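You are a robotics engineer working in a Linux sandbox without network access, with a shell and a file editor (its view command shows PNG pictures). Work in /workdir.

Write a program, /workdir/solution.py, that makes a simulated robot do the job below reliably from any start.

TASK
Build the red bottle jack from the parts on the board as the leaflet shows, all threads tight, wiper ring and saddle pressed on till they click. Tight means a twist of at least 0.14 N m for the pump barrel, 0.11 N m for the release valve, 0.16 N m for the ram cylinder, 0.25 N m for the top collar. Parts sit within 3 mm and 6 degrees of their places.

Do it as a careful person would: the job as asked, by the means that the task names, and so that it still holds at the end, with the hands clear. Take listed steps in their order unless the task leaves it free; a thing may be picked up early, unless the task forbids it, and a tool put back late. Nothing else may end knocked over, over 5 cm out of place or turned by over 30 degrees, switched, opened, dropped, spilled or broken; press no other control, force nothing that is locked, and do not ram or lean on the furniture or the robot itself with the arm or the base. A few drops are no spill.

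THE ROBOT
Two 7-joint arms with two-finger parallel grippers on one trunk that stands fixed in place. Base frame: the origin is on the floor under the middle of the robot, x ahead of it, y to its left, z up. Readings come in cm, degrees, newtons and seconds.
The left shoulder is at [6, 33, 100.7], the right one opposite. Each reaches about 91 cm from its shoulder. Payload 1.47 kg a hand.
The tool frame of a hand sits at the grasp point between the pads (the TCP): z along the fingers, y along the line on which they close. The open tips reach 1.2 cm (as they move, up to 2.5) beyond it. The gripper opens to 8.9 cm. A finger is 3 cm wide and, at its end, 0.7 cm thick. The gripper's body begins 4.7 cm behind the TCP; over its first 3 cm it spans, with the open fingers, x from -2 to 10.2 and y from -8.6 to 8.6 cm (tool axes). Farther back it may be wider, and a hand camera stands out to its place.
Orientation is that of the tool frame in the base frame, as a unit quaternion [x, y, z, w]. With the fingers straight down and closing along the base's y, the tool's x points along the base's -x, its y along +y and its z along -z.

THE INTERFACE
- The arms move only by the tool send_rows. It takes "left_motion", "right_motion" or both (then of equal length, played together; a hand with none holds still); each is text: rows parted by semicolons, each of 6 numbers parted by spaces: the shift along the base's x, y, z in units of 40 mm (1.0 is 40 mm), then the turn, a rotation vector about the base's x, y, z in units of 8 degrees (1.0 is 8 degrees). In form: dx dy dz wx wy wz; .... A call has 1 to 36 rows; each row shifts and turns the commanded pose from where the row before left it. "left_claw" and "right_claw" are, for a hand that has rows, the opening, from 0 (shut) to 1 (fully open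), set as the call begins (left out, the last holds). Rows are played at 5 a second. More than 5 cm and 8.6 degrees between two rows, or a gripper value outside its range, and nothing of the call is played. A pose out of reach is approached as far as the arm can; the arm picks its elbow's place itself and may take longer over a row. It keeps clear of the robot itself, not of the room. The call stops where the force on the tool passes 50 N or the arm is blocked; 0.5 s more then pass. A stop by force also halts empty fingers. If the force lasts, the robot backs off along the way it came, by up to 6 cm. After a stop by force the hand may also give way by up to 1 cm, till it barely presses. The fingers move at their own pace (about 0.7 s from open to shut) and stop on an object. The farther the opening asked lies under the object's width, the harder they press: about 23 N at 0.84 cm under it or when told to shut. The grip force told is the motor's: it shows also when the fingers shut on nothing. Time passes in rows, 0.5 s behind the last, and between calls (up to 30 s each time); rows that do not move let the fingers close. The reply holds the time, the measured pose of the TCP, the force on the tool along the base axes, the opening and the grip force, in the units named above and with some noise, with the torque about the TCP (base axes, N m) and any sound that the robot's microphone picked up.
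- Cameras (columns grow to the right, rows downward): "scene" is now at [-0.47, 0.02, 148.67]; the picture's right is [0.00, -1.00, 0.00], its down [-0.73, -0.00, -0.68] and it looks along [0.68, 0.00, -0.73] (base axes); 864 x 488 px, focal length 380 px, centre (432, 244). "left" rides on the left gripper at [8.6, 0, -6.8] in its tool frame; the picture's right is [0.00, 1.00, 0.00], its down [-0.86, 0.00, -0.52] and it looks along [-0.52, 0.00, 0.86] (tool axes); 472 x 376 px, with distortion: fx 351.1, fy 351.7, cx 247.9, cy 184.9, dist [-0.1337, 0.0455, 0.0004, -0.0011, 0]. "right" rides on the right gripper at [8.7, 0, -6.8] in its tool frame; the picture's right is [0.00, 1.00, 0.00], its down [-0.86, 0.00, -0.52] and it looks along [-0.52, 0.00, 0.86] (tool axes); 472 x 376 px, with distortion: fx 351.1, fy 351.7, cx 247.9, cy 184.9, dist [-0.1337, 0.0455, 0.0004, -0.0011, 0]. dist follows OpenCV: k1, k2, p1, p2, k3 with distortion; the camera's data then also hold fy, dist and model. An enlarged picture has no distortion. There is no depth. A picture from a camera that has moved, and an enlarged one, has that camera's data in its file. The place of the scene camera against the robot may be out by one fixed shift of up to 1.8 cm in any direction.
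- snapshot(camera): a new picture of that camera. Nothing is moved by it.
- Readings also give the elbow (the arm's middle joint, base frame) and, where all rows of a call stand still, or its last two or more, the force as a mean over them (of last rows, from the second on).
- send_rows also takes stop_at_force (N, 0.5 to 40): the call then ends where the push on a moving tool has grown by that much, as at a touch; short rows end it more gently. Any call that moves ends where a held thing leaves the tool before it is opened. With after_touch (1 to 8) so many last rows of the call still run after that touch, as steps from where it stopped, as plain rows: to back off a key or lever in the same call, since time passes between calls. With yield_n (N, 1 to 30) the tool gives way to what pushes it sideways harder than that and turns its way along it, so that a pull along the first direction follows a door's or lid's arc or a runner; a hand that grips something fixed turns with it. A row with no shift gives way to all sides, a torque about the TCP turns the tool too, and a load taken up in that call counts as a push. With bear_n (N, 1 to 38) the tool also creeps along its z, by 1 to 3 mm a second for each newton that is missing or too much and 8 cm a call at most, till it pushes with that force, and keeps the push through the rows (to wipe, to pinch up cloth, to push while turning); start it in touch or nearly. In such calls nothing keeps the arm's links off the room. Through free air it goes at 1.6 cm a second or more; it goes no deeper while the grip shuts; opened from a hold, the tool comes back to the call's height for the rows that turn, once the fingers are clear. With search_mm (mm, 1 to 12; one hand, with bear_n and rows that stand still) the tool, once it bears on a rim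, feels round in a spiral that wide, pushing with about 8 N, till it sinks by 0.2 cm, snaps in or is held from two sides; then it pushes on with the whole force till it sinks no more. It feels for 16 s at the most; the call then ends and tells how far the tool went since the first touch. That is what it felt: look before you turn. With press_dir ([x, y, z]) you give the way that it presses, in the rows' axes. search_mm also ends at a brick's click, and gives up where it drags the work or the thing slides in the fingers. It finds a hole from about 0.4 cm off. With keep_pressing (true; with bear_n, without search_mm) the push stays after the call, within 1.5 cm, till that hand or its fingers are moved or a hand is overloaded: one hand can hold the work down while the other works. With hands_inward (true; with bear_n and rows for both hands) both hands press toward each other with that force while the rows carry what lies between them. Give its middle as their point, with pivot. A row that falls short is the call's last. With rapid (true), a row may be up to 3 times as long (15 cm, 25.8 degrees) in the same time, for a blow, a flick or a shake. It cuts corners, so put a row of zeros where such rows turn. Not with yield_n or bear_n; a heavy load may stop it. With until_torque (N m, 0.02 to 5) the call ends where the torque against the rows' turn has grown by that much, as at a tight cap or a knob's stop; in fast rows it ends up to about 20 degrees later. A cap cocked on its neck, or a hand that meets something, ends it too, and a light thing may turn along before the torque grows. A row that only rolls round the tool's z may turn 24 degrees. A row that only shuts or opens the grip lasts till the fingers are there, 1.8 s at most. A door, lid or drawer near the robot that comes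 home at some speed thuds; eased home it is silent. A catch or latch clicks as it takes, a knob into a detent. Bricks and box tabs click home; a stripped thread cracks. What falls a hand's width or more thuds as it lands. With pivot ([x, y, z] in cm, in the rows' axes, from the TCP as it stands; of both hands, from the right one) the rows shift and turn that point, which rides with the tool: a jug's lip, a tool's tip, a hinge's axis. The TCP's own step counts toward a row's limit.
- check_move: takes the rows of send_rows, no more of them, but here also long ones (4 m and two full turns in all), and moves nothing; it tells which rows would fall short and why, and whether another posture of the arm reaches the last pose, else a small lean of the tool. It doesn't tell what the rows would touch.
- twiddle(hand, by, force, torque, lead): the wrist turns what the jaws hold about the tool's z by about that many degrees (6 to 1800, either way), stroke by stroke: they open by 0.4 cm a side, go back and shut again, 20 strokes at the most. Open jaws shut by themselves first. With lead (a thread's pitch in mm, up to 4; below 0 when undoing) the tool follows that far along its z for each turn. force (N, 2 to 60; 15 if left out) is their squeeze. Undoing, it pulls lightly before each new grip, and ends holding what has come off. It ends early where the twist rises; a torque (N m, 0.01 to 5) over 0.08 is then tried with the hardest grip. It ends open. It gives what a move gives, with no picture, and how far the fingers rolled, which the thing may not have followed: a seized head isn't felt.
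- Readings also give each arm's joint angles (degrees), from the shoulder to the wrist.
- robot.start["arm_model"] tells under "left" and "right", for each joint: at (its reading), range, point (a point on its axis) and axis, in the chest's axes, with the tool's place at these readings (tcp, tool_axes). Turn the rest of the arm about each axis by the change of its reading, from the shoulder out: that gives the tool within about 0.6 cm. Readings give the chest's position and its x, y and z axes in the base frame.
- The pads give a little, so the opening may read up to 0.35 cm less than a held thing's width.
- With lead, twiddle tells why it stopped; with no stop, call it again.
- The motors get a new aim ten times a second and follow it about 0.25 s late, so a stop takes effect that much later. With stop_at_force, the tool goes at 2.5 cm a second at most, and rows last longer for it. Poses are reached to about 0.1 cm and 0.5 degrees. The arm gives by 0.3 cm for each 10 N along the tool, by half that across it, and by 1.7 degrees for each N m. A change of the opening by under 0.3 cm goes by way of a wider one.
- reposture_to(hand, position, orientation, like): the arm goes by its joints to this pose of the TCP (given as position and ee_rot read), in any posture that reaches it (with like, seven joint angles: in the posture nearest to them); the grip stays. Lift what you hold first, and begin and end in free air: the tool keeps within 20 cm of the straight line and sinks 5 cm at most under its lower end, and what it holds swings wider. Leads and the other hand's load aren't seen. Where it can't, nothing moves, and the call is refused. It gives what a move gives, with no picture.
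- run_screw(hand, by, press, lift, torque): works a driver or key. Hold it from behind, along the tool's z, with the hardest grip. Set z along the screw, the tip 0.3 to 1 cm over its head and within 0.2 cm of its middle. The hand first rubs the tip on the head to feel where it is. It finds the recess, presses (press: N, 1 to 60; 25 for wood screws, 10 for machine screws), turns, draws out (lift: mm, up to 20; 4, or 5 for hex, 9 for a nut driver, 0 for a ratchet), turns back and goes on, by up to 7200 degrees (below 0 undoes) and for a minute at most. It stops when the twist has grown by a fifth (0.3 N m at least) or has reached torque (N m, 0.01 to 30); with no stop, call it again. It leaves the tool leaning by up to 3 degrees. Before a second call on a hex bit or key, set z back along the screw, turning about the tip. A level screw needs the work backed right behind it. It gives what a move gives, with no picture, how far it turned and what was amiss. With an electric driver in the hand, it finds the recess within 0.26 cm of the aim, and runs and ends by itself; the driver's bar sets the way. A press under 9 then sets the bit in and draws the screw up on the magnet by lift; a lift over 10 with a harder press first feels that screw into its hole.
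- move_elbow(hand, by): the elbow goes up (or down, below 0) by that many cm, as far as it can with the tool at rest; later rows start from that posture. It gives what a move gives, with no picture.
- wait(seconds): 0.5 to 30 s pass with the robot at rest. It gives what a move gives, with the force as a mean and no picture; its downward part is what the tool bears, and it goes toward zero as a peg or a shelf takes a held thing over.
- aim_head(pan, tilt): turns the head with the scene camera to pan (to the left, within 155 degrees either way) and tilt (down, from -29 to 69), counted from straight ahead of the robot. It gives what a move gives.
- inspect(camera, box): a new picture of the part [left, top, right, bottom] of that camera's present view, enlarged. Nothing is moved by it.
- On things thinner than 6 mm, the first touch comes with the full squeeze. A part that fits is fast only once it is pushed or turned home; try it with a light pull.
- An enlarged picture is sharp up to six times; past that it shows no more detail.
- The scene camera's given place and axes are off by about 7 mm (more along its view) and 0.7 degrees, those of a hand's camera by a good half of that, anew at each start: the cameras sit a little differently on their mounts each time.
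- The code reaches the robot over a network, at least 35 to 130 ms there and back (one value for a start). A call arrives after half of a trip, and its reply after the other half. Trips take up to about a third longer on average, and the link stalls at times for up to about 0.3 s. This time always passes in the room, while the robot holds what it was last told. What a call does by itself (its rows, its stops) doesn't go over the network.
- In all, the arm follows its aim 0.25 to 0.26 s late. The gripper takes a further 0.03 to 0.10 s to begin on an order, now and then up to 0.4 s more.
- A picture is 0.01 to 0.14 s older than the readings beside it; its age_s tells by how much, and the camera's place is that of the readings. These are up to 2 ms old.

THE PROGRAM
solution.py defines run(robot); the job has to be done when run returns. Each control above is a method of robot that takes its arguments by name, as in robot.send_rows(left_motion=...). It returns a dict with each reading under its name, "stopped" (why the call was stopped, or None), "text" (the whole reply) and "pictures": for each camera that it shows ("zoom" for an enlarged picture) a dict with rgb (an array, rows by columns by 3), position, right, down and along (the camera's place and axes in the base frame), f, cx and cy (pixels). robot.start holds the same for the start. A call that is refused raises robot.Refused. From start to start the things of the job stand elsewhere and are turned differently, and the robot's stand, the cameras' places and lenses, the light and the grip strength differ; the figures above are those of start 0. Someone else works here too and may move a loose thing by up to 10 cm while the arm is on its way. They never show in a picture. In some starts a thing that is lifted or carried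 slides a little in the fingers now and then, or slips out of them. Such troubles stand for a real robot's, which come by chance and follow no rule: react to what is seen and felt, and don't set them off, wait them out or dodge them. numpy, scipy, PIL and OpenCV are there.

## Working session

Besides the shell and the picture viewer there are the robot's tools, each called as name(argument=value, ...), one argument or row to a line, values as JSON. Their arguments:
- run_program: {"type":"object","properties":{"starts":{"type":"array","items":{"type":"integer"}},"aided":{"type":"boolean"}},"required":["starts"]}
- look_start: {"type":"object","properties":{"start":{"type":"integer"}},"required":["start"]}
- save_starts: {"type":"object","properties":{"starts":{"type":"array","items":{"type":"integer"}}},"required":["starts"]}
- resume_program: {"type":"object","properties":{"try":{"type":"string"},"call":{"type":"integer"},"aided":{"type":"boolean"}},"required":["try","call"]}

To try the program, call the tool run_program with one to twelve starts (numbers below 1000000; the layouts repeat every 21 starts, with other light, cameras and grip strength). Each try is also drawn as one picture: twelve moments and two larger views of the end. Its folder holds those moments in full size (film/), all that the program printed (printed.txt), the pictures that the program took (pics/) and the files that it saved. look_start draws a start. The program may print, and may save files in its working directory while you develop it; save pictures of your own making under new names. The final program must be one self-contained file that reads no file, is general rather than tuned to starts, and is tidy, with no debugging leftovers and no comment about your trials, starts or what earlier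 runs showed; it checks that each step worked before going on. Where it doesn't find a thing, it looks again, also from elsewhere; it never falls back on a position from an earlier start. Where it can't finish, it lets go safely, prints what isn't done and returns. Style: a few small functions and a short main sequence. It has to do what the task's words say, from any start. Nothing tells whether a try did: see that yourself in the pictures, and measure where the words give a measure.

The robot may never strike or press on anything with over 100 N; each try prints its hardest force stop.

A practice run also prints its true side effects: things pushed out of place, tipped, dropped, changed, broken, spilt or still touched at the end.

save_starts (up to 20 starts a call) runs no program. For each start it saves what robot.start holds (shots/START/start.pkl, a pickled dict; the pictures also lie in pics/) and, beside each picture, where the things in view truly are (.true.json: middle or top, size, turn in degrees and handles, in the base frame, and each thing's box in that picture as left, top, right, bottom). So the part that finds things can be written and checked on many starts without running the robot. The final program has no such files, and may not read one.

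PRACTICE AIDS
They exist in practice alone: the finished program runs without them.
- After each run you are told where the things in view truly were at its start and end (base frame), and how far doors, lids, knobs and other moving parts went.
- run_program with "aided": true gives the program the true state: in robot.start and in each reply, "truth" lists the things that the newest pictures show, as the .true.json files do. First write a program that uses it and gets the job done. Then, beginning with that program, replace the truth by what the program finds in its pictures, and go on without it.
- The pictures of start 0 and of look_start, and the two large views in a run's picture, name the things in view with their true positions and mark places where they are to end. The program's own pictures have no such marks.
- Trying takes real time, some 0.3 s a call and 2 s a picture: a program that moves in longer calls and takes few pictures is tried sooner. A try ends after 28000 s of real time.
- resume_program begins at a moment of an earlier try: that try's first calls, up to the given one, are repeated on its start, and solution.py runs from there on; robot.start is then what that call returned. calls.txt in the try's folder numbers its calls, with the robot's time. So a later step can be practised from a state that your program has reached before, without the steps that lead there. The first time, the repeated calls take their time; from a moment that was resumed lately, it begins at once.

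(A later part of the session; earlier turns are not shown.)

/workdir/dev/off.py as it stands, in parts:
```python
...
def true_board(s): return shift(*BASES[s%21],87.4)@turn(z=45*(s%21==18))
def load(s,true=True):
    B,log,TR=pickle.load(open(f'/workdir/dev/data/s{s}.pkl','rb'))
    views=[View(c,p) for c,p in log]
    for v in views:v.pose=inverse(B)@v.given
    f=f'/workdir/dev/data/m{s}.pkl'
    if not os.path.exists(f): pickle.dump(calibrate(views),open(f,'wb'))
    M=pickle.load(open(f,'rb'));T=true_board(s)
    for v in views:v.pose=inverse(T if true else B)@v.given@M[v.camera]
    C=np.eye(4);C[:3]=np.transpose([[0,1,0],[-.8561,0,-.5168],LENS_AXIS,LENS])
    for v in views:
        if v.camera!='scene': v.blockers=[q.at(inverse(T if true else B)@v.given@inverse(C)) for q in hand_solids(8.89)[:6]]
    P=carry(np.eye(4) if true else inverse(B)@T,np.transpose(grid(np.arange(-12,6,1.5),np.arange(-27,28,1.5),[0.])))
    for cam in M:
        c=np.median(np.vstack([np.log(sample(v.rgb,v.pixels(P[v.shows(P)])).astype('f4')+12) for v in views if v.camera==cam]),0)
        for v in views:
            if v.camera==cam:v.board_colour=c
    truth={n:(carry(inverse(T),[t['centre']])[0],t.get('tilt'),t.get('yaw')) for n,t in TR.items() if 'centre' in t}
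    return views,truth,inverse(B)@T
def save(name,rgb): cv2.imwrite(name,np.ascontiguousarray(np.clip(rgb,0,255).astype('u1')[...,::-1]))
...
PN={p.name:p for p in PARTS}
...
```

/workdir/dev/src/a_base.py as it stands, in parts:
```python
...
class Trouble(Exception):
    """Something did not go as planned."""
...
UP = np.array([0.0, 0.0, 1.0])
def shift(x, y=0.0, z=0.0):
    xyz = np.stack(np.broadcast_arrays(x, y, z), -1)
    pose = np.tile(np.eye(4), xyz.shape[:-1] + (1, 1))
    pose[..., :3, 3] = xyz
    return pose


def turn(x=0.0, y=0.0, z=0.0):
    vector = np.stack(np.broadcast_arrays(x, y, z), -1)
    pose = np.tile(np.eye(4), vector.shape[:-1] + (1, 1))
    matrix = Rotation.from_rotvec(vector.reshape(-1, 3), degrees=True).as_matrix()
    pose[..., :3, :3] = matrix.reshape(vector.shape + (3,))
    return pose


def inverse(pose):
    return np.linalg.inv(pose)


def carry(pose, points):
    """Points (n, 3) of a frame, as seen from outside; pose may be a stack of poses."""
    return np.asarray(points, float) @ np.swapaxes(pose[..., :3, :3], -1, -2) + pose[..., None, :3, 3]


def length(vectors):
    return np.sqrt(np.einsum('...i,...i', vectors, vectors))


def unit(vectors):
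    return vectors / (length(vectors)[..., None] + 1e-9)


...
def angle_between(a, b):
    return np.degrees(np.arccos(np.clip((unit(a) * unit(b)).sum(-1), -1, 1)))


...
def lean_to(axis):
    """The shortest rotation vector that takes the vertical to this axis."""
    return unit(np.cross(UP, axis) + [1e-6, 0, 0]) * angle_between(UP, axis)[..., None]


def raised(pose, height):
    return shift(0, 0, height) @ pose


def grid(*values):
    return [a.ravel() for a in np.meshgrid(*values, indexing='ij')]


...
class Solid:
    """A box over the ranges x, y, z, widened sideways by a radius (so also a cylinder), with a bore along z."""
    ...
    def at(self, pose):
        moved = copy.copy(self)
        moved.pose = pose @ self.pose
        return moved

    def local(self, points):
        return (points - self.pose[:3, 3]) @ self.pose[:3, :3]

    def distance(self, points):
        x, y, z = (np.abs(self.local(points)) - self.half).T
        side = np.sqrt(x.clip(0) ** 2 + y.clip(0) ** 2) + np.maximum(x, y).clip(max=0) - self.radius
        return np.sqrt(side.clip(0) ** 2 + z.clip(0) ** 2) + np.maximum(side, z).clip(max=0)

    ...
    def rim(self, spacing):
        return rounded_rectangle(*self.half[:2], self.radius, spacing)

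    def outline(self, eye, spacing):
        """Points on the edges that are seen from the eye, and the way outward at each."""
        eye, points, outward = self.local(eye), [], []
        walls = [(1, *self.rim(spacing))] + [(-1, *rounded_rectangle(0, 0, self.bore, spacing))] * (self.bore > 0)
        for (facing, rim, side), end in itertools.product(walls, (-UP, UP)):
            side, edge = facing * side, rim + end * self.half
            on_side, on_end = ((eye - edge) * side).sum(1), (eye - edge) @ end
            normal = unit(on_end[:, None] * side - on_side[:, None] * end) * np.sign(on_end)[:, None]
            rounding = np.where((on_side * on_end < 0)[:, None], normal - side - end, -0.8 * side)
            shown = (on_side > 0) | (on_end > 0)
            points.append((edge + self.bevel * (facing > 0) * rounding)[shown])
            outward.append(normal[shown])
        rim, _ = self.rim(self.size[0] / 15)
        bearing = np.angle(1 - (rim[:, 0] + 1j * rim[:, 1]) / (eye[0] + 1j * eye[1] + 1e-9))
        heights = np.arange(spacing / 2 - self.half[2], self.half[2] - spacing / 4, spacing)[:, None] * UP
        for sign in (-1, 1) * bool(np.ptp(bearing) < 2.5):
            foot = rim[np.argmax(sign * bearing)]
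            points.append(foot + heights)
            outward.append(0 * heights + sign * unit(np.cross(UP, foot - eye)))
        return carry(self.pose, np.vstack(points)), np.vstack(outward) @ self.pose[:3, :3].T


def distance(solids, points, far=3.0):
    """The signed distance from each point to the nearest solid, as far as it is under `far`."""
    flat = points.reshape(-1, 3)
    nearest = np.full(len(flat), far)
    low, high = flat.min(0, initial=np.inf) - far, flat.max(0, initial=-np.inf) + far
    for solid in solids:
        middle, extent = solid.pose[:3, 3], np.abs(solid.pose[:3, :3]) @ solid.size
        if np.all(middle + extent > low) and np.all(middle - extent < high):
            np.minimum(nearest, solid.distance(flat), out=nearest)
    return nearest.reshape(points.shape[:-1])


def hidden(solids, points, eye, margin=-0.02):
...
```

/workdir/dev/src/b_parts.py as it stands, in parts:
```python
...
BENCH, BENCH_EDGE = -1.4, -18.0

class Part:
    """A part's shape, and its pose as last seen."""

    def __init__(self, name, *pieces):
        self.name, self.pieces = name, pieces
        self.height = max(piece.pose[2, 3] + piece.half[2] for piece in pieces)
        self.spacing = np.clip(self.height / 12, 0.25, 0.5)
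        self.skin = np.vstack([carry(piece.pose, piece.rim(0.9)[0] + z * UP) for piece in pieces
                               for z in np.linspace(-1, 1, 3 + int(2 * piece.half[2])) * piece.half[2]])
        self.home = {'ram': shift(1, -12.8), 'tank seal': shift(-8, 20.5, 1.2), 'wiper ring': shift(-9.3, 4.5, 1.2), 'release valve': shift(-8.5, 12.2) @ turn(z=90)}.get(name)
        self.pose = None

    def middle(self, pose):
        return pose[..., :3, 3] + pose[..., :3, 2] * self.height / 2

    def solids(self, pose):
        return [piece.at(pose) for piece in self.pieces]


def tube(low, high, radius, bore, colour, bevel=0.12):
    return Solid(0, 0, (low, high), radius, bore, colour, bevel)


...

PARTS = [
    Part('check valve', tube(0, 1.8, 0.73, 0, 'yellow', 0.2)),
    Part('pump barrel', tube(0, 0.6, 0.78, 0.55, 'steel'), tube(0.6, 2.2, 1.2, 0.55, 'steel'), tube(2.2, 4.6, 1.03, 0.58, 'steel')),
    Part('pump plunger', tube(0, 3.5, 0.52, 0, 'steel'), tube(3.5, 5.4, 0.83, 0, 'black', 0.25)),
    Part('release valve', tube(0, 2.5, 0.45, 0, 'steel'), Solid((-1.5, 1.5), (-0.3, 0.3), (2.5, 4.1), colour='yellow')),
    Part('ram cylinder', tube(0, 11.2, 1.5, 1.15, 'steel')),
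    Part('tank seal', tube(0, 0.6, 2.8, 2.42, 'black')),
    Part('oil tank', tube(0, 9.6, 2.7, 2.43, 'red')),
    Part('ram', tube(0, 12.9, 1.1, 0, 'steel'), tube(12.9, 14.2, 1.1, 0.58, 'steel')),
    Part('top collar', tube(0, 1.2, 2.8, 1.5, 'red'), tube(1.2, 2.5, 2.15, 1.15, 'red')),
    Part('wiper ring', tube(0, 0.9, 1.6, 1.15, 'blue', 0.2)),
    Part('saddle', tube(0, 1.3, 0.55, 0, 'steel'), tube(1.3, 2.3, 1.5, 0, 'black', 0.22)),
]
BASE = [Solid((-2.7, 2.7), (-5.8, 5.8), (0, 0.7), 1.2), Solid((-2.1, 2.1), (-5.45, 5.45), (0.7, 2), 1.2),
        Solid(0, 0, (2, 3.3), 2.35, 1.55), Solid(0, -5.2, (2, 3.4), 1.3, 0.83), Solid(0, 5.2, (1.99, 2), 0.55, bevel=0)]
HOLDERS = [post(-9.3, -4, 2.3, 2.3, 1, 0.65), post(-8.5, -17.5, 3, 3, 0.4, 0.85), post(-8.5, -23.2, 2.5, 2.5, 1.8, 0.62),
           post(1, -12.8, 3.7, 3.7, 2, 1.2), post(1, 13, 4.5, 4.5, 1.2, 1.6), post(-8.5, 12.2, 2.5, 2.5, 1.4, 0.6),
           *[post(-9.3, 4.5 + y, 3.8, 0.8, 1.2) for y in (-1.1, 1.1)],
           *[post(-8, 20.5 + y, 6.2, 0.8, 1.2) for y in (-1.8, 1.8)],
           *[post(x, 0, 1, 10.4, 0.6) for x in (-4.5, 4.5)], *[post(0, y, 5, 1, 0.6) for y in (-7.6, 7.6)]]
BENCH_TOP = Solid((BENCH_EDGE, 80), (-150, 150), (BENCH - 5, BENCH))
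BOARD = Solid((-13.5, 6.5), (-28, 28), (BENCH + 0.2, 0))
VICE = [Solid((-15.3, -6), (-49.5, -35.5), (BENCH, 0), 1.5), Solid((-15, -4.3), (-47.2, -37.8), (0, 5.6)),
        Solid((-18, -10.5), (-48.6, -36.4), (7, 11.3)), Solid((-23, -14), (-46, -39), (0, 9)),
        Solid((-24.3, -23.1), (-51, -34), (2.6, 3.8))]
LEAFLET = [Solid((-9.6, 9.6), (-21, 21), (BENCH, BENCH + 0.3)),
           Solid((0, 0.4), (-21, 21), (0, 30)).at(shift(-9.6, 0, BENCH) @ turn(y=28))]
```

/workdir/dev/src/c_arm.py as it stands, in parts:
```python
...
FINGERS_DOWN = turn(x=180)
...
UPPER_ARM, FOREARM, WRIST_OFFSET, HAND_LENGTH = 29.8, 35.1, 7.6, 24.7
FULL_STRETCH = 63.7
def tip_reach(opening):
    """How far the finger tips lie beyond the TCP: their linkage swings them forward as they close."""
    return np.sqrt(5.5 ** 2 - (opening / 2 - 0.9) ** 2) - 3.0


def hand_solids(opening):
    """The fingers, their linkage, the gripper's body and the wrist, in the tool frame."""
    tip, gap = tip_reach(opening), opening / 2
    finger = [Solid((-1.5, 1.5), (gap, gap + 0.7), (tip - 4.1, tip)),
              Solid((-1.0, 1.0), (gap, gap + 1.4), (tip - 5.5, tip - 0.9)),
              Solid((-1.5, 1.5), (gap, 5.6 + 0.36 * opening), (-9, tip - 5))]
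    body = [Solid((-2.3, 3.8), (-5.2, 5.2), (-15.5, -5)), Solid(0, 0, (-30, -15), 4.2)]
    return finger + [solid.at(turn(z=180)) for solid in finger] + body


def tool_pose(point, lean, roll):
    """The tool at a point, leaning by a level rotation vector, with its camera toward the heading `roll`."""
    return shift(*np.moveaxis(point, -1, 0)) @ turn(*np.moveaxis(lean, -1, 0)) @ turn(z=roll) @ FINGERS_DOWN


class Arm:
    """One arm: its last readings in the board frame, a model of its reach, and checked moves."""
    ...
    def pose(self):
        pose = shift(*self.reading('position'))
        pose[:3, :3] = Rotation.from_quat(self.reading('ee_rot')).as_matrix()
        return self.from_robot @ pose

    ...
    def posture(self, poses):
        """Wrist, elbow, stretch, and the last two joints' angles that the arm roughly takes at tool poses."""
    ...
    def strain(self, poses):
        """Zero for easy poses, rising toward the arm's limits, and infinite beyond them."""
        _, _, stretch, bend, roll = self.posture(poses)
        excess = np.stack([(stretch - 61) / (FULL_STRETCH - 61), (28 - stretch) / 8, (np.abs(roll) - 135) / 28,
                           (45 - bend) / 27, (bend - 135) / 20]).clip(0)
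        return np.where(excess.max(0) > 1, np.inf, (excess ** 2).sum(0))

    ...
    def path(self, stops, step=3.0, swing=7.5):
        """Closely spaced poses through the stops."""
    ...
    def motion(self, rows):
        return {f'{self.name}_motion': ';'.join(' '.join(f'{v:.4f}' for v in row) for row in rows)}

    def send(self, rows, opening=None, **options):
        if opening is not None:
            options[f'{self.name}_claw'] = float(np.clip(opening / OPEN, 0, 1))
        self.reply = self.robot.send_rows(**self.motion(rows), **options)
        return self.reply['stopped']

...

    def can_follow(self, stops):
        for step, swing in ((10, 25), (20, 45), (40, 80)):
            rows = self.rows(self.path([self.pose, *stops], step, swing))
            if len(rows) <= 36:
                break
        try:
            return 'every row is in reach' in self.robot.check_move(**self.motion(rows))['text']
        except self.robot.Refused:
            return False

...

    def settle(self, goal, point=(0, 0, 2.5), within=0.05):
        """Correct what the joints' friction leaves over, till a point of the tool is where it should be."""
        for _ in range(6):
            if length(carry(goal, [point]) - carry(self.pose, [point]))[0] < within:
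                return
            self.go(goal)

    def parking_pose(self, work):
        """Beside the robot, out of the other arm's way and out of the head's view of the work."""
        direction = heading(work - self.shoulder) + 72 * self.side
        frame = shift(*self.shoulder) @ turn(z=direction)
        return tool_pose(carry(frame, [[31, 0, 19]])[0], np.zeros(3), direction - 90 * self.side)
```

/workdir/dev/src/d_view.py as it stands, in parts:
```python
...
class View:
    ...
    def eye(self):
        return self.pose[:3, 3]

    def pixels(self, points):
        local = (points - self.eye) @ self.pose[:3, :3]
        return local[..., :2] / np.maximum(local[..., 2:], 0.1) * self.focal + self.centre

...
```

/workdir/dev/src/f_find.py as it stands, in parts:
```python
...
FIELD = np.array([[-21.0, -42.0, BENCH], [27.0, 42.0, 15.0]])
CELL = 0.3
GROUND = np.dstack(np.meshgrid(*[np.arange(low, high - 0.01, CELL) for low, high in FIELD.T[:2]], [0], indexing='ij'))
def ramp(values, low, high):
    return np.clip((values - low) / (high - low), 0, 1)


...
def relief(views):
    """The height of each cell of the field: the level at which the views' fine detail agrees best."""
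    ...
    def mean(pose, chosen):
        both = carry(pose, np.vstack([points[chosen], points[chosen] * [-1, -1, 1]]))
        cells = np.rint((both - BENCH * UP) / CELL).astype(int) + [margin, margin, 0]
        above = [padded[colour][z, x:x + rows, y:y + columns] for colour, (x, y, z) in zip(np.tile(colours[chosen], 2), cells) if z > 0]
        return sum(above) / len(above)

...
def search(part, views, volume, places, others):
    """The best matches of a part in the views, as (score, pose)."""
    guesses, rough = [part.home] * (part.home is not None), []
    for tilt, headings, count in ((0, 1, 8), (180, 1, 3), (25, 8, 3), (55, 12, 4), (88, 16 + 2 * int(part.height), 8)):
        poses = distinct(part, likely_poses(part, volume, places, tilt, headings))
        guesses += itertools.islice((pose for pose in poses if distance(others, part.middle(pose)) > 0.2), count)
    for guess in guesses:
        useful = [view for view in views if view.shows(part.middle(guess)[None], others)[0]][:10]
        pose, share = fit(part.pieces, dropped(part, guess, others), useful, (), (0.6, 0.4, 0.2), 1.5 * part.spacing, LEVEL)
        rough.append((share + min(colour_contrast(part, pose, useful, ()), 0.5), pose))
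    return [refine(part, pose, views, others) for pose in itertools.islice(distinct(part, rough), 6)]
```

View /tmp/m.png

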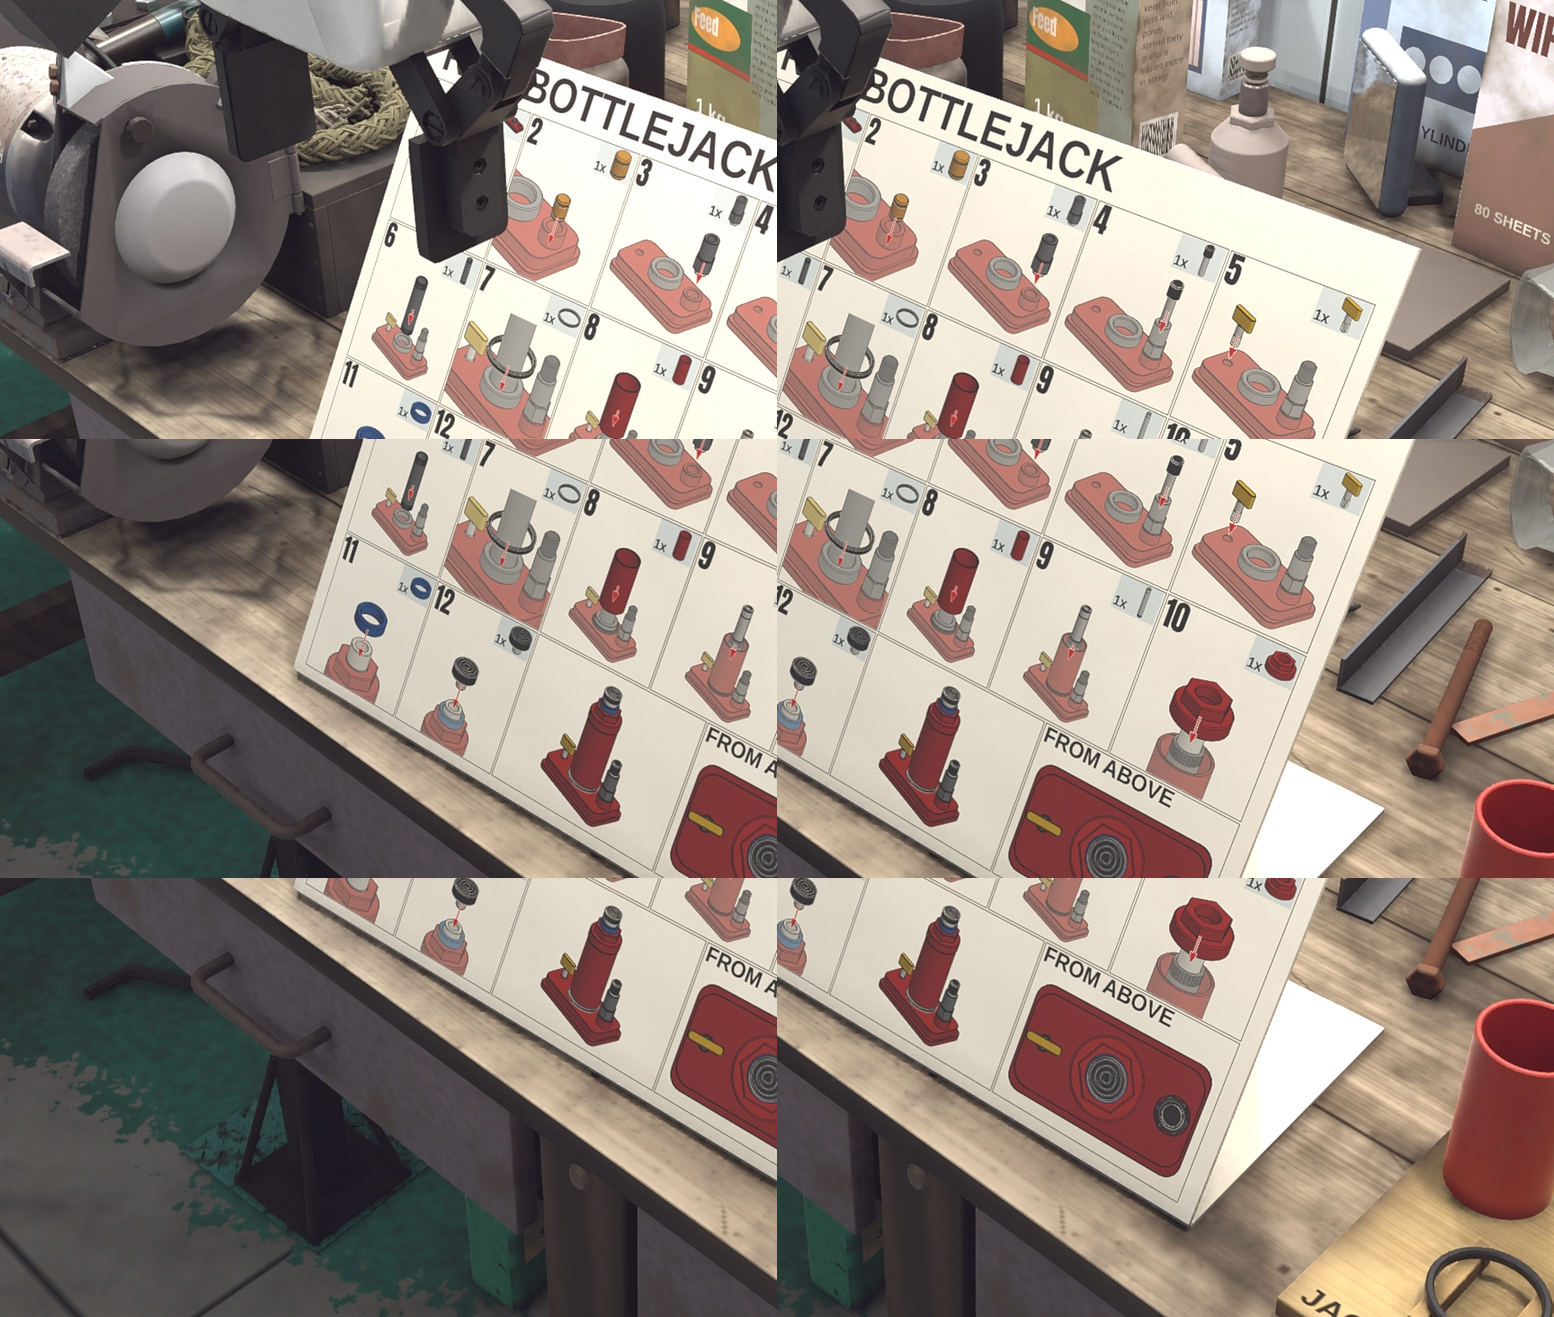

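```bash
cd /workdir/dev; cat > t.py <<'E'
from off import *
import collections
D=collections.defaultdict(list)
for s in range(21):
    B,log,TR=pickle.load(open(f'data/s{s}.pkl','rb'));T=inverse(true_board(s))
    if s==0: print(TR['ram'],TR['jack base'])
    for n,t in TR.items():
        if 'centre' in t and n not in PN:
            c=carry(T,[t['centre']])[0]
            if c[0]<40 and abs(c[1])<60: D[n].append((s,c.round(0),t.get('size')))
for n,l in D.items():
    m=min(l,key=lambda e:e[1][0]);print(n,len(l),m)
E
python t.py | cut -c1-420 | head -60
```

```text
{'name': 'ram', 'centre': [58.0, -8.8, 94.5], 'size': [2.2, 2.2, 14.2], 'yaw': -90.0, 'tilt': 0, 'foot_top_z': [87.4, 101.6]} {'name': 'jack base', 'centre': [57.0, 4.0, 89.1], 'size': [14.0, 7.8, 3.4], 'yaw': -90.0, 'tilt': 0, 'foot_top_z': [87.4, 90.8]}
vice jaw 21 (0, array([-16., -42.,   6.]), None)
vice screw bar 21 (0, array([-24., -42.,   3.]), None)
jack leaflet 21 (13, array([-5., 57., 12.]), [42.0, 19.3, 26.5])
jack base 21 (0, array([0., 0., 2.]), [14.0, 7.8, 3.4])
jack board 21 (0, array([-4.,  0.,  0.]), [56.0, 20.0, 3.4])
sanding block 21 (18, array([15.,  9.,  0.]), [11.0, 6.2, 3.0])
wheel dresser 21 (0, array([18., 26., -0.]), [14.2, 3.6, 1.8])
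long rusty bolt 21 (0, array([18., 38., -0.]), [16.0, 2.2, 1.9])
centre punch 5 (0, array([16., 51., -1.]), [14.0, 1.4, 1.2])
steel base plate 21 (0, array([19., -4., -1.]), [10.0, 14.0, 1.0])
paint brush 21 (0, array([ 25., -14.,  -1.]), [22.0, 5.1, 1.7])
shackle 21 (0, array([ 19., -43.,  -1.]), [7.4, 5.3, 2.0])
hand brush 11 (0, array([ 33., -36.,   2.]), [28.4, 3.6, 7.8])
angle iron offcut 3 (18, array([23., 44., -0.]), [18.0, 2.5, 2.5])
rag drawer 15 (1, array([  1., -21., -12.]), None)
nut 2 (2, array([25., 10., -1.]), [1.9, 2.2, 1.0])
bolt 2 (7, array([ 33., -44.,  -1.]), [5.5, 1.8, 1.6])
tool drawer 1 (18, array([  1.,  25., -12.]), None)
wire brush 1 (18, array([27., 17.,  1.]), [26.6, 3.0, 4.0])
copper earth bar 1 (18, array([24., 33., -1.]), [17.2, 2.5, 0.4])
```

```bash
cd /workdir/dev; cat > t.py <<'E'
from off import *
ims=[]
for s in (1,3,13,16,18,19):
    views,truth,_=load(s);v=views[0];q=v.pixels(np.array([8,0,0.])).astype(int)
    M=np.array([[.5,0,q[0]-200],[0,.5,q[1]-105]]);ims.append(cv2.warpAffine(v.rgb,M,(800,420),flags=cv2.INTER_CUBIC|cv2.WARP_INVERSE_MAP))
save('/tmp/m.png',np.vstack([np.hstack(ims[i:i+2]) for i in(0,2,4)]))
E
python t.py
```

```text
(no output)
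```

View /tmp/m.png

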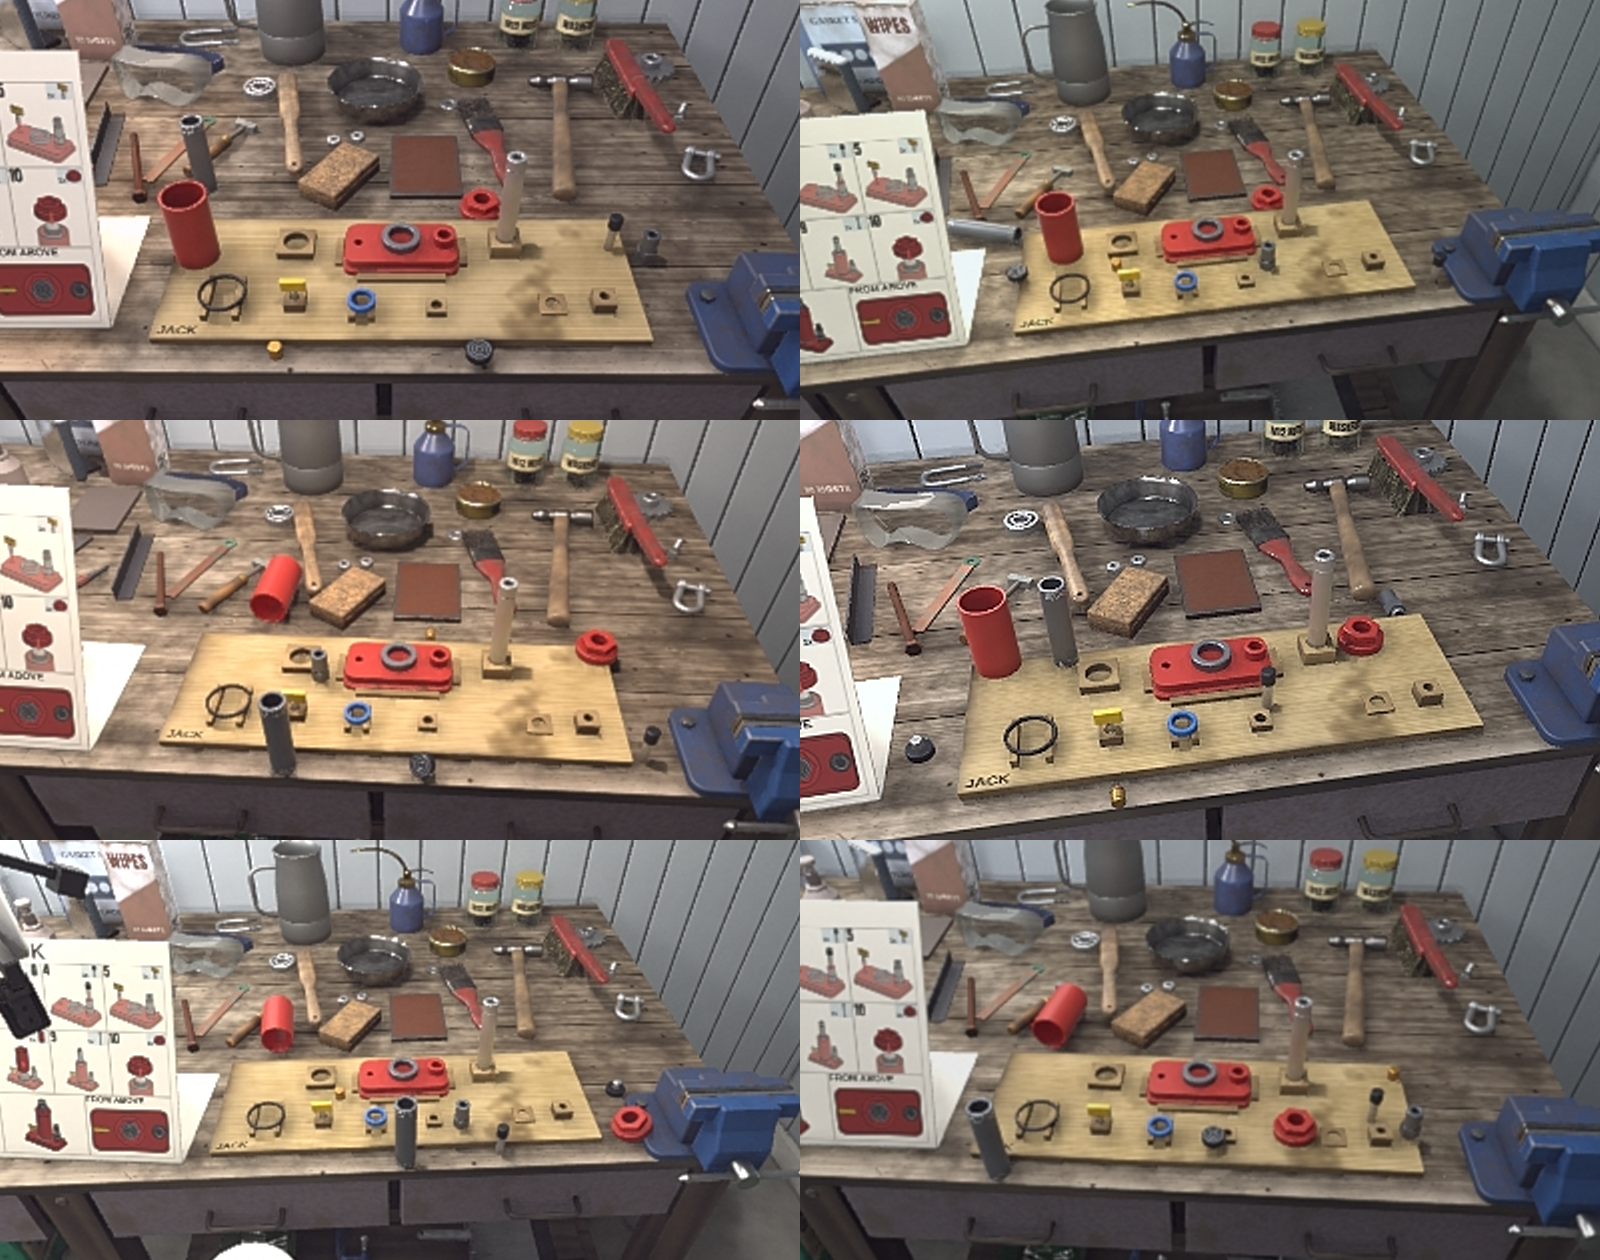

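```bash
cd /workdir/dev; cp -r src src_v0; python - <<'E'
import re
s=open('src/b_parts.py').read()
a=s.index('class Part:');b=s.index('    def middle')
s=s[:a]+'''Heights = namedtuple('Heights', 'clear entry free seated')


class Part:
    """A part's shape, how it is fitted, and its pose as last seen.

    It is held by the piece numbered `hold` and goes on the base at `y`. On the way down its foot passes these
    heights: clear of all below, at the entry of its seat, far enough in to be let go, and seated."""

    def __init__(self, name, pieces, heights, y=0.0, hold=-1, twist=0.0, clicks=False, reversible=False, holder=None):
        self.name, self.pieces, self.heights, self.y = name, pieces, Heights(*heights), y
        self.twist, self.clicks, self.reversible, self.holder = twist, clicks, reversible, holder
        self.handle = pieces[hold]
        self.width, self.round = 2 * self.handle.size[1], self.handle.radius > 0
        self.height = max(piece.pose[2, 3] + piece.half[2] for piece in pieces)
        self.spacing = np.clip(self.height / 12, 0.25, 0.5)
        self.skin = np.vstack([carry(piece.pose, piece.rim(0.9)[0] + z * UP) for piece in pieces
                               for z in np.linspace(-1, 1, 3 + int(2 * piece.half[2])) * piece.half[2]])
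        self.pose = None

'''+s[b:]
a=s.index('PARTS = [');b=s.index('BASE = [')
s=s[:a]+'''PARTS = [
    Part('check valve', [tube(0, 1.8, 0.73, 0, 'yellow', 0.2)],
         (3.4, 3.4, 3.15, 0.8), y=-5.2, reversible=True),
    Part('pump barrel', [tube(0, 0.6, 0.78, 0.55, 'steel'), tube(0.6, 2.2, 1.2, 0.55, 'steel'), tube(2.2, 4.6, 1.03, 0.58, 'steel')],
         (3.4, 3.4, 2.75, 2.75), y=-5.2, twist=0.14),
    Part('pump plunger', [tube(0, 3.5, 0.52, 0, 'steel'), tube(3.5, 5.4, 0.83, 0, 'black', 0.25)],
         (7.35, 7.35, 4.6, 3.9), y=-5.2),
    Part('release valve', [tube(0, 2.5, 0.45, 0, 'steel'), Solid((-1.5, 1.5), (-0.3, 0.3), (2.5, 4.1), colour='yellow')],
         (2.0, 2.0, 0.8, 0.8), y=5.2, twist=0.11, holder=shift(-8.5, 12.2) @ turn(z=90)),
    Part('ram cylinder', [tube(0, 11.2, 1.5, 1.15, 'steel')],
         (3.3, 3.3, 2.0, 2.0), twist=0.16, reversible=True),
    Part('tank seal', [tube(0, 0.6, 2.8, 2.42, 'black')],
         (13.2, 3.3, 2.6, 2.0), reversible=True, holder=shift(-8, 20.5, 1.2)),
    Part('oil tank', [tube(0, 9.6, 2.7, 2.43, 'red')],
         (13.2, 3.3, 2.6, 2.6), reversible=True),
    Part('ram', [tube(0, 12.9, 1.1, 0, 'steel'), tube(12.9, 14.2, 1.1, 0.58, 'steel')],
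         (13.2, 13.2, 3.0, 2.0), holder=shift(1, -12.8)),
    Part('top collar', [tube(0, 1.2, 2.8, 1.5, 'red'), tube(1.2, 2.5, 2.15, 1.15, 'red')],
         (16.2, 15.0, 12.2, 12.2), hold=0, twist=0.25),
    Part('wiper ring', [tube(0, 0.9, 1.6, 1.15, 'blue', 0.2)],
         (16.2, 16.2, 14.7, 14.7), clicks=True, reversible=True, holder=shift(-9.3, 4.5, 1.2)),
    Part('saddle', [tube(0, 1.3, 0.55, 0, 'steel'), tube(1.3, 2.3, 1.5, 0, 'black', 0.22)],
         (16.2, 16.2, 14.9, 14.9), clicks=True),
]
'''+s[b:]
s=s.replace("tube(0, 12.9, 1.1, 0, 'steel'), tube(12.9, 14.2, 1.1, 0.58, 'steel')","tube(0, 14.2, 1.1, 0, 'steel'), tube(12.9, 14.2, 1.1, 0.58, 'steel')").replace("(13.2, 13.2, 3.0, 2.0), holder","(13.2, 13.2, 3.0, 2.0), hold=0, holder")
s=s.replace("BOARD = Solid","BACK_OF_BENCH = Solid((27, 80), (-150, 150), (BENCH, 10))\nBOARD = Solid")
open('src/b_parts.py','w').write(s)

s=open('src/f_find.py').read().replace('part.home','part.holder');open('src/f_find.py','w').write(s)

s=open('src/a_base.py').read()
s=s.replace('''    def outline(self''','''    def balls(self):
        """Rows (x, y, z, radius) of spheres that fill the solid."""
        radius = self.size.min()
        steps = [np.linspace(-room, room, 1 + int(np.ceil(1.4 * room / max(radius, 0.7)))) for room in self.size - radius]
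        centres = carry(self.pose, np.transpose(grid(*steps)))
        return np.c_[centres, np.full(len(centres), radius)]

    def outline(self''')
a=s.index('    flat = points.reshape(-1, 3)');b=s.index('    return nearest.reshape')
s=s[:a]+'''    flat = points.reshape(-1, 3)
    nearest, (x, y, z) = np.full(len(flat), far), flat.T.copy()
    low, high = flat.min(0, initial=np.inf), flat.max(0, initial=-np.inf)
    for solid in solids:
        extent = np.abs(solid.pose[:3, :3]) @ solid.size + far
        start, end = solid.pose[:3, 3] - extent, solid.pose[:3, 3] + extent
        if np.all(end > low) and np.all(start < high):
            near = np.flatnonzero((x > start[0]) & (x < end[0]) & (y > start[1]) & (y < end[1]) & (z < end[2]))
            nearest[near] = np.minimum(nearest[near], solid.distance(flat[near]))
'''+s[b:]
open('src/a_base.py','w').write(s)

s=open('src/c_arm.py').read()
a=s.index('def hand_solids');b=s.index('def tool_pose')
s=s[:a]+'''def hand_solids(opening, play=0.0):
    """The fingers with room to open by `play`, their linkage, the body, the camera and the wrist, in the tool frame."""
    tip, inner, outer = tip_reach(opening), opening / 2, (opening + play) / 2
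    finger = [Solid((-1.5, 1.5), (inner, outer + 0.68), (tip - 4.1, tip)),
              Solid((-1.0, 1.0), (inner, outer + 1.4), (tip - 4.5, tip - 0.9)),
              Solid((-1.0, 1.0), (inner, outer + 2.3), (tip - 6, tip - 3.3)),
              Solid((-1.6, 1.6), (inner + 0.5, 5.8 + 0.72 * outer), (-9, tip - 4.8))]
    body = [Solid((-2.4, 2.4), (-5.2, 5.2), (-9.8, -5)), Solid((-3.8, 3.8), (-4.8, 4.8), (-15.5, -7.9)),
            Solid((7.2, 11.4), (-2.1, 2.1), (-10.2, -6)), Solid((4, 8), (-1.5, 1.5), (-12.5, -9.5)),
            Solid(0, 0, (-30, -13), 4.2)]
    return finger + [solid.at(turn(z=180)) for solid in finger] + body


@cache
def hand_balls(opening, play=0.0):
    """Rows (x, y, z, radius) of spheres that cover the hand, with the corners of its pads."""
    outer = (opening + play) / 2 + 0.6
    corners = grid((-1.42, 1.42), (-outer, -opening / 2, opening / 2, outer), tip_reach(opening), 0)
    return np.vstack([np.transpose(corners)] + [solid.balls() for solid in hand_solids(opening, play)])


'''+s[b:]
a=s.index('    def can_follow');b=s.index('    def settle')
s=s[:a]+'''    def within_reach(self, poses):
        """The poses, drawn toward the shoulder where they would stretch the arm too far."""
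        for _ in range(3):
            excess = (self.posture(poses)[2] - FULL_STRETCH + 0.1).clip(0)
            poses = shift(*(unit(self.shoulder - poses[..., :3, 3]).T * 1.1 * excess)[:2]) @ poses
        return poses

    def can_follow(self, poses):
        rows = self.rows(poses[np.linspace(0, len(poses) - 1, min(len(poses), 37)).round().astype(int)])
        try:
            return 'every row is in reach' in self.robot.check_move(**self.motion(rows))['text']
        except self.robot.Refused:
            return False

    def follow(self, poses, opening=None):
        rows = self.rows(poses)
        for first in range(0, len(rows), 36):
            stopped = self.send(rows[first:first + 36], opening)
            if stopped or 'out of reach' in self.reply['text']:
                raise Trouble(f'the {self.name} arm did not get there ({stopped or "out of reach"})')

    def go(self, *stops, step=3.0, opening=None):
        self.follow(self.path([self.pose, *stops], step), opening)

    def feel(self, goal, force, step=0.4):
        """Go toward a pose, and tell whether something was touched on the way."""
        rows = self.rows(self.path([self.pose, goal], step))
        return any(self.send(rows[first:first + 36], stop_at_force=force) for first in range(0, len(rows), 36))

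    def solids(self):
        wrist, elbow = self.posture(self.pose)[:2]
        forearm = Solid(0, 0, (-5, FOREARM), 5.5).at(shift(*wrist) @ turn(*lean_to(elbow - wrist)))
        return [forearm] + [solid.at(self.pose) for solid in hand_solids(self.opening)]

'''+s[b:]
open('src/c_arm.py','w').write(s)
E
cat > src/h_plan.py <<'E'
# ---------------------------------------------------------------- planning

PLAY = 0.9
SPIN = 15
SPINS = turn(z=np.arange(0, 360, SPIN))
Move = namedtuple('Move', 'cost arm grip start goal')


@cache
def grips(part):
    """Ways to hold a part, as tool poses in its frame, and a cost for how little of it the pads then hold."""
    tip, middle, half = tip_reach(part.width), part.handle.pose[2, 3], part.handle.half[2]
    on_pad = np.array([(0, 0.25), (-0.65, 0.25), (0.65, 0.25), (-1.25, 0.25), (1.25, 0.25), (1.25, 0.6), (1.25, 1.3)])
    depths = [depth for depth in (0.35, 0.55, 0.8, 1.2, 1.8, 2.6, 4, 6) if 0.4 * half < depth < 2 * half]
    side, pitch, spot, depth = grid((-1, 1), np.r_[0:60:10, 60:181:15], range(len(on_pad)), depths)
    poses = shift(0, 0, middle + half - depth) @ turn(y=side * pitch) @ FINGERS_DOWN
    poses = poses @ shift(-side * on_pad[spot, 0], 0, on_pad[spot, 1] - tip)
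    heights = middle + np.linspace(-half, half, 41)
    x, _, z = np.moveaxis(carry(inverse(poses), heights[:, None] * UP), -1, 0)
    pressed = ramp(np.minimum(1.5 - np.abs(x), 2 - np.abs(z - tip + 2)), 0, 0.4)
    held = 2 * half * pressed.mean(1)
    balls = hand_balls(part.width)
    room = distance(part.pieces, carry(poses, balls[:, :3])) - balls[:, 3] + np.where(balls[:, 2] > -6, 0.02, -0.4)
    good = (held > 0.25) & (room.min(1) > 0)
    return poses[good], (0.8 / (held + 1e-9) + 0.1 * np.abs(on_pad[spot, 0]))[good]


def tightness(site, arm, poses, balls, without=None):
    """For each tool pose, the room that the arm wants over the room that it has: at 1 it gets tight."""
    wrist, elbow = arm.posture(poses)[:2]
    forearm = np.linspace(wrist, elbow, 6, axis=1)
    radii = np.r_[balls[:, 3], [5.5] * 6]
    wanted = np.r_[0.15 + 0.045 * length(balls[:, [0, 2]] - [0, 2.5]), [2.0] * 6]
    room = site.clearance(np.hstack([carry(poses, balls[:, :3]), forearm]), radii, arm, without)
    return (wanted / np.maximum(room, 1e-3)).max(1)


def awkwardness(site, arm, part, poses, lift=3.0):
    """The cost of holding a part with the tool at each pose and lifting it; infinite where that can't be done."""
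    lean = angle_between(poses[..., :3, 2], -UP)
    cost = np.where(lean < 105, (lean / 65) ** 2, np.inf)
    for height in (0, lift):
        cost[cost < np.inf] += arm.strain(raised(poses[cost < np.inf], height)) / 2
    tight = tightness(site, arm, poses[cost < np.inf], hand_balls(part.width, PLAY), part)
    cost[cost < np.inf] += np.where(tight < 2.5, tight ** 2 + tight, np.inf)
    return cost


def stroke_costs(cost):
    """From the costs of a grip at each spin: the cost and the length of the best clockwise stroke from each."""
    steps = np.arange(1, 15)
    worst = np.maximum.accumulate([np.roll(cost, step, -1) for step in range(15)])[1:]
    total = (worst.T + 200 / (SPIN * steps)).T
    return total.min(0), SPIN * steps[total.argmin(0)]


class Station:
    """A place for a part: for each arm and grip, the cost of holding it there and its pose with the best spin."""

    def __init__(self, site, part, pose, seat=False, wanted=True):
        tools, loose = grips(part)
        poses = pose @ (SPINS if part.round or seat else turn(z=[0, 180]))
        if part.reversible and abs(pose[2, 2]) < 0.7:
            poses = np.vstack([poses, poses @ shift(0, 0, part.height) @ turn(x=180)])
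        lift = part.heights.clear - part.heights.free + 0.6 if seat else 3.0
        costs = np.full((len(site.arms), len(tools), len(poses)), np.inf)
        for arm, cost, chosen in zip(site.arms, costs, np.broadcast_to(wanted, costs.shape[:2])):
            cost[chosen] = awkwardness(site, arm, part, poses @ tools[chosen, None], lift)
        if seat and part.twist:
            costs = stroke_costs(costs)[0] - 1
        lever = np.abs(carry(tools, [UP])[:, 0, 2] - part.height / 2) * length(pose[:2, 2])
        self.cost, self.poses = costs.min(-1) + loose / 2 + (lever / 2.5) ** 2, poses[costs.argmin(-1)]


def best_move(site, part, start, goal):
    total = start.cost + goal.cost
    best = np.unravel_index(total.argmin(), total.shape)
    return Move(total[best], site.arms[best[0]], grips(part)[0][best[1]], start.poses[best], goal.poses[best])


def rests(site, part):
    """Poses in which the part could be put down on free spots of the board, to be gripped anew."""
    others = site.solids(part)
    around = [solid for solid in others if solid not in (BOARD, BENCH_TOP)]
    x, y = grid(np.arange(-10, 3.5), np.arange(-25, 26))
    for turned in [np.eye(4), *turn(z=np.arange(0, 180 if part.reversible else 360, 45)) @ turn(y=90)]:
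        turned = turned @ shift(0, 0, -part.height / 2)
        poses = shift(x, y, -carry(turned, part.skin)[:, 2].min()) @ turned
        skin = carry(poses, part.skin)
        room = np.minimum(distance(around, skin, 5.0), 1.5 - (np.abs(BOARD.local(skin)) - BOARD.half)[..., :2].max(-1)).min(1)
        for area in (y < -12, abs(y) <= 12, y > 12):
            if (room * area).max() > 1.6:
                yield poses[np.argmax(room * area)]


def plan(site, part):
    """The next move for a part, and whether it ends at its seat; if not, the part is put down to be gripped anew."""
    detour = 3.0
    start = Station(site, part, part.pose)
    seat = Station(site, part, site.seat(part, part.heights.free), seat=True)
    direct = best_move(site, part, start, seat)
    options = [(direct.cost, direct, True)]
    if direct.cost > start.cost.min() + seat.cost.min() + detour + 1:
        wanted = (start.cost < np.inf) | (seat.cost < np.inf)
        stations = [Station(site, part, pose, wanted=wanted) for pose in rests(site, part)]
        between = np.array([[best_move(site, part, a, b).cost + detour for b in [*stations, seat]] for a in stations])
        for station, rest in zip(stations, (between + np.r_[between[:, -1], 0]).min(1)):
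            move = best_move(site, part, start, station)
            options.append((move.cost + rest, move, False))
    cost, move, final = min(options, key=lambda option: option[0])
    plan.last = start.cost.min(), seat.cost.min(), direct.cost, cost  # DEV
    if cost == np.inf:
        raise Trouble(f'there is no room to take the {part.name} and fit it')
    return move, final


def route(site, arm, goal, opening, load=None, without=None):
    """Poses from here to the goal: up as far as is needed, across, and down. load: points of a held part."""
    balls = hand_balls(round(min(opening, arm.opening), 1), round(abs(opening - arm.opening), 1))
    options = []
    for height in max(arm.pose[2, 3], goal[2, 3]) + np.array([-40, -15, -8, -3, 0, 2, 4, 7, 11, 16, 22]):
        first, last = (raised(pose, max(0, height - pose[2, 3])) for pose in (arm.pose, goal))
        poses = arm.within_reach(arm.path([arm.pose, first, last, goal]))
        poses[0], poses[-1] = arm.pose, goal
        risk = tightness(site, arm, poses, balls + [0, 0, 0, 1], without).clip(max=50)
        if load is not None:
            risk += (0.7 / site.clearance(carry(poses, load), np.zeros(len(load)), arm, without).min(1).clip(0.014))
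        options.append(((risk - 0.3).clip(0).sum() + arm.strain(poses).clip(max=20).mean() + 0.04 * len(poses), poses))
    route.last = min(option[0] for option in options)  # DEV
    return min(options, key=lambda option: option[0])[1]


E
cat > src/g_site.py <<'E'
# ---------------------------------------------------------------- the workplace

class Site:
    """The robot at the bench, and all that it has seen there."""

    def __init__(self, robot):
        self.robot = robot
        self.arms = [Arm(robot, 'left'), Arm(robot, 'right')]
        self.from_robot = self.base = np.eye(4)
        self.mounts, self.board_colours = {}, {}
        self.leaflet = []
        self.clutter = np.full((2, 2, 2), 9.0)

    def seat(self, part, height):
        return self.base @ shift(0, part.y, height)

    def solids(self, without=None):
        parts = [solid for part in PARTS if part is not without and part.pose is not None for solid in part.solids(part.pose)]
        return [BENCH_TOP, BOARD, *VICE, *self.leaflet, *HOLDERS, *[solid.at(self.base) for solid in BASE], *parts]

    def clearance(self, centres, radii, arm, without):
        """The free room round spheres that ride with an arm. Loose clutter may be brushed."""
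        solids = self.solids(without) + [BACK_OF_BENCH] + self.other(arm).solids()
        room = np.empty(centres.shape[:-1])
        for chosen, far in ((radii < 1.2, 3.0), (radii >= 1.2, 9.0)):
            room[:, chosen] = distance(solids, centres[:, chosen], far)
        cells = np.moveaxis((centres - FIELD[0]) / CELL, -1, 0)
        loose = ndimage.map_coordinates(self.clutter, cells, order=0, cval=9.0) - radii
        return np.minimum(room - radii, np.maximum(loose, 0.2 + 0.2 * loose))

    def other(self, arm):
        return self.arms[arm is self.arms[0]]

    def map_clutter(self, views):
        """Note how far each point is from the unknown things that lie round the board."""
        heights = relief(views)
        known = distance([solid for solid in self.solids() if solid is not BENCH_TOP], GROUND + heights[..., None] * UP) < 0.9
        known |= (BOARD.distance(GROUND.reshape(-1, 3)).reshape(heights.shape) < 0.5) | (GROUND[..., 0] < BENCH_EDGE + 1)
        heights = ndimage.grey_erosion(np.where(known, BENCH, heights), 3)
        filled = (heights[..., None] > np.arange(*FIELD[:, 2], CELL)) & (heights[..., None] > BENCH + 0.3)
        self.clutter = CELL * (ndimage.distance_transform_edt(~filled) - ndimage.distance_transform_edt(filled))
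        self.heights = heights  # DEV


E
sed -i 's/hand_solids(8.89)\[:6\]/hand_solids(8.89)[:8]/' off.py
cat > fake.py <<'E'
from off import *
class FakeRobot:
    def __init__(s,n): s.start=pickle.load(open(f'/workdir/shots/{n}/start.pkl','rb'))
def setpose(arm,pose,w=None):
    p=inverse(arm.from_robot)@pose;arm.reply=dict(arm.reply)
    arm.reply[arm.name+'_position']=p[:3,3];arm.reply[arm.name+'_ee_rot']=Rotation.from_matrix(p[:3,:3]).as_quat()
    if w is not None: arm.reply[arm.name+'_gripper_width']=w
def true_poses(s,site):
    G=pickle.load(open(f'/workdir/dev/data/g{s}.pkl','rb'))[0];TR=pickle.load(open(f'/workdir/dev/data/s{s}.pkl','rb'))[2];T=inverse(true_board(s))
    for p in PARTS:
        t=TR[p.name];c=carry(T,[t['centre']])[0];g=G[p.name];tilt=t['tilt']
        if p.reversible and tilt>135: tilt=180-tilt
        p.pose=shift(*c)@turn(*unit(lean_to(g[:3,2]))*tilt)@turn(z=90*(not p.round))@shift(0,0,-p.height/2)
def fake_site(s):
    site=Site(FakeRobot(s));site.from_robot=inverse(true_board(s))
    for a in site.arms: a.from_robot=site.from_robot;setpose(a,a.parking_pose(np.zeros(3)))
    true_poses(s,site);f=f'/workdir/dev/data/c{s}.pkl'
    if not os.path.exists(f):
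        views=load(s)[0][1:]
        L,q=max((fit(LEAFLET,shift(x,y),views,[],(2,2,1,.5,.3,.2),1,LEVEL) for x in(-4,-1) for y in range(50,61,3)),key=lambda r:r[1])
        site.leaflet=[q.at(L) for q in LEAFLET];site.map_clutter(views);pickle.dump((L,site.heights,site.clutter.astype('f2'),{p.name:p.pose for p in PARTS}),open(f,'wb'))
    L,site.heights,c,_=pickle.load(open(f,'rb'));site.clutter=c.astype('f4');site.leaflet=[q.at(L) for q in LEAFLET]
    return site
if __name__=='__main__':
    for s in map(int,sys.argv[1:]): fake_site(s)
E
export OMP_NUM_THREADS=1; time (python fake.py $(seq 0 2 20) & python fake.py $(seq 1 2 20); wait)
cat > t.py <<'E'
from fake import *
ims=[cv2.applyColorMap((((fake_site(s).heights[::-1,::-1]+1.4)/5).clip(0,1)*255).astype('u1'),cv2.COLORMAP_TURBO)[...,::-1] for s in range(20)]
ims=[np.pad(i,((2,2),(2,2),(0,0)),constant_values=255) for i in ims]
save('/tmp/m.png',np.vstack([np.hstack(ims[i:i+4]) for i in range(0,20,4)]))
E
python t.py
```

```text
real	0m55.034s
user	1m42.728s
sys	0m4.628s
```

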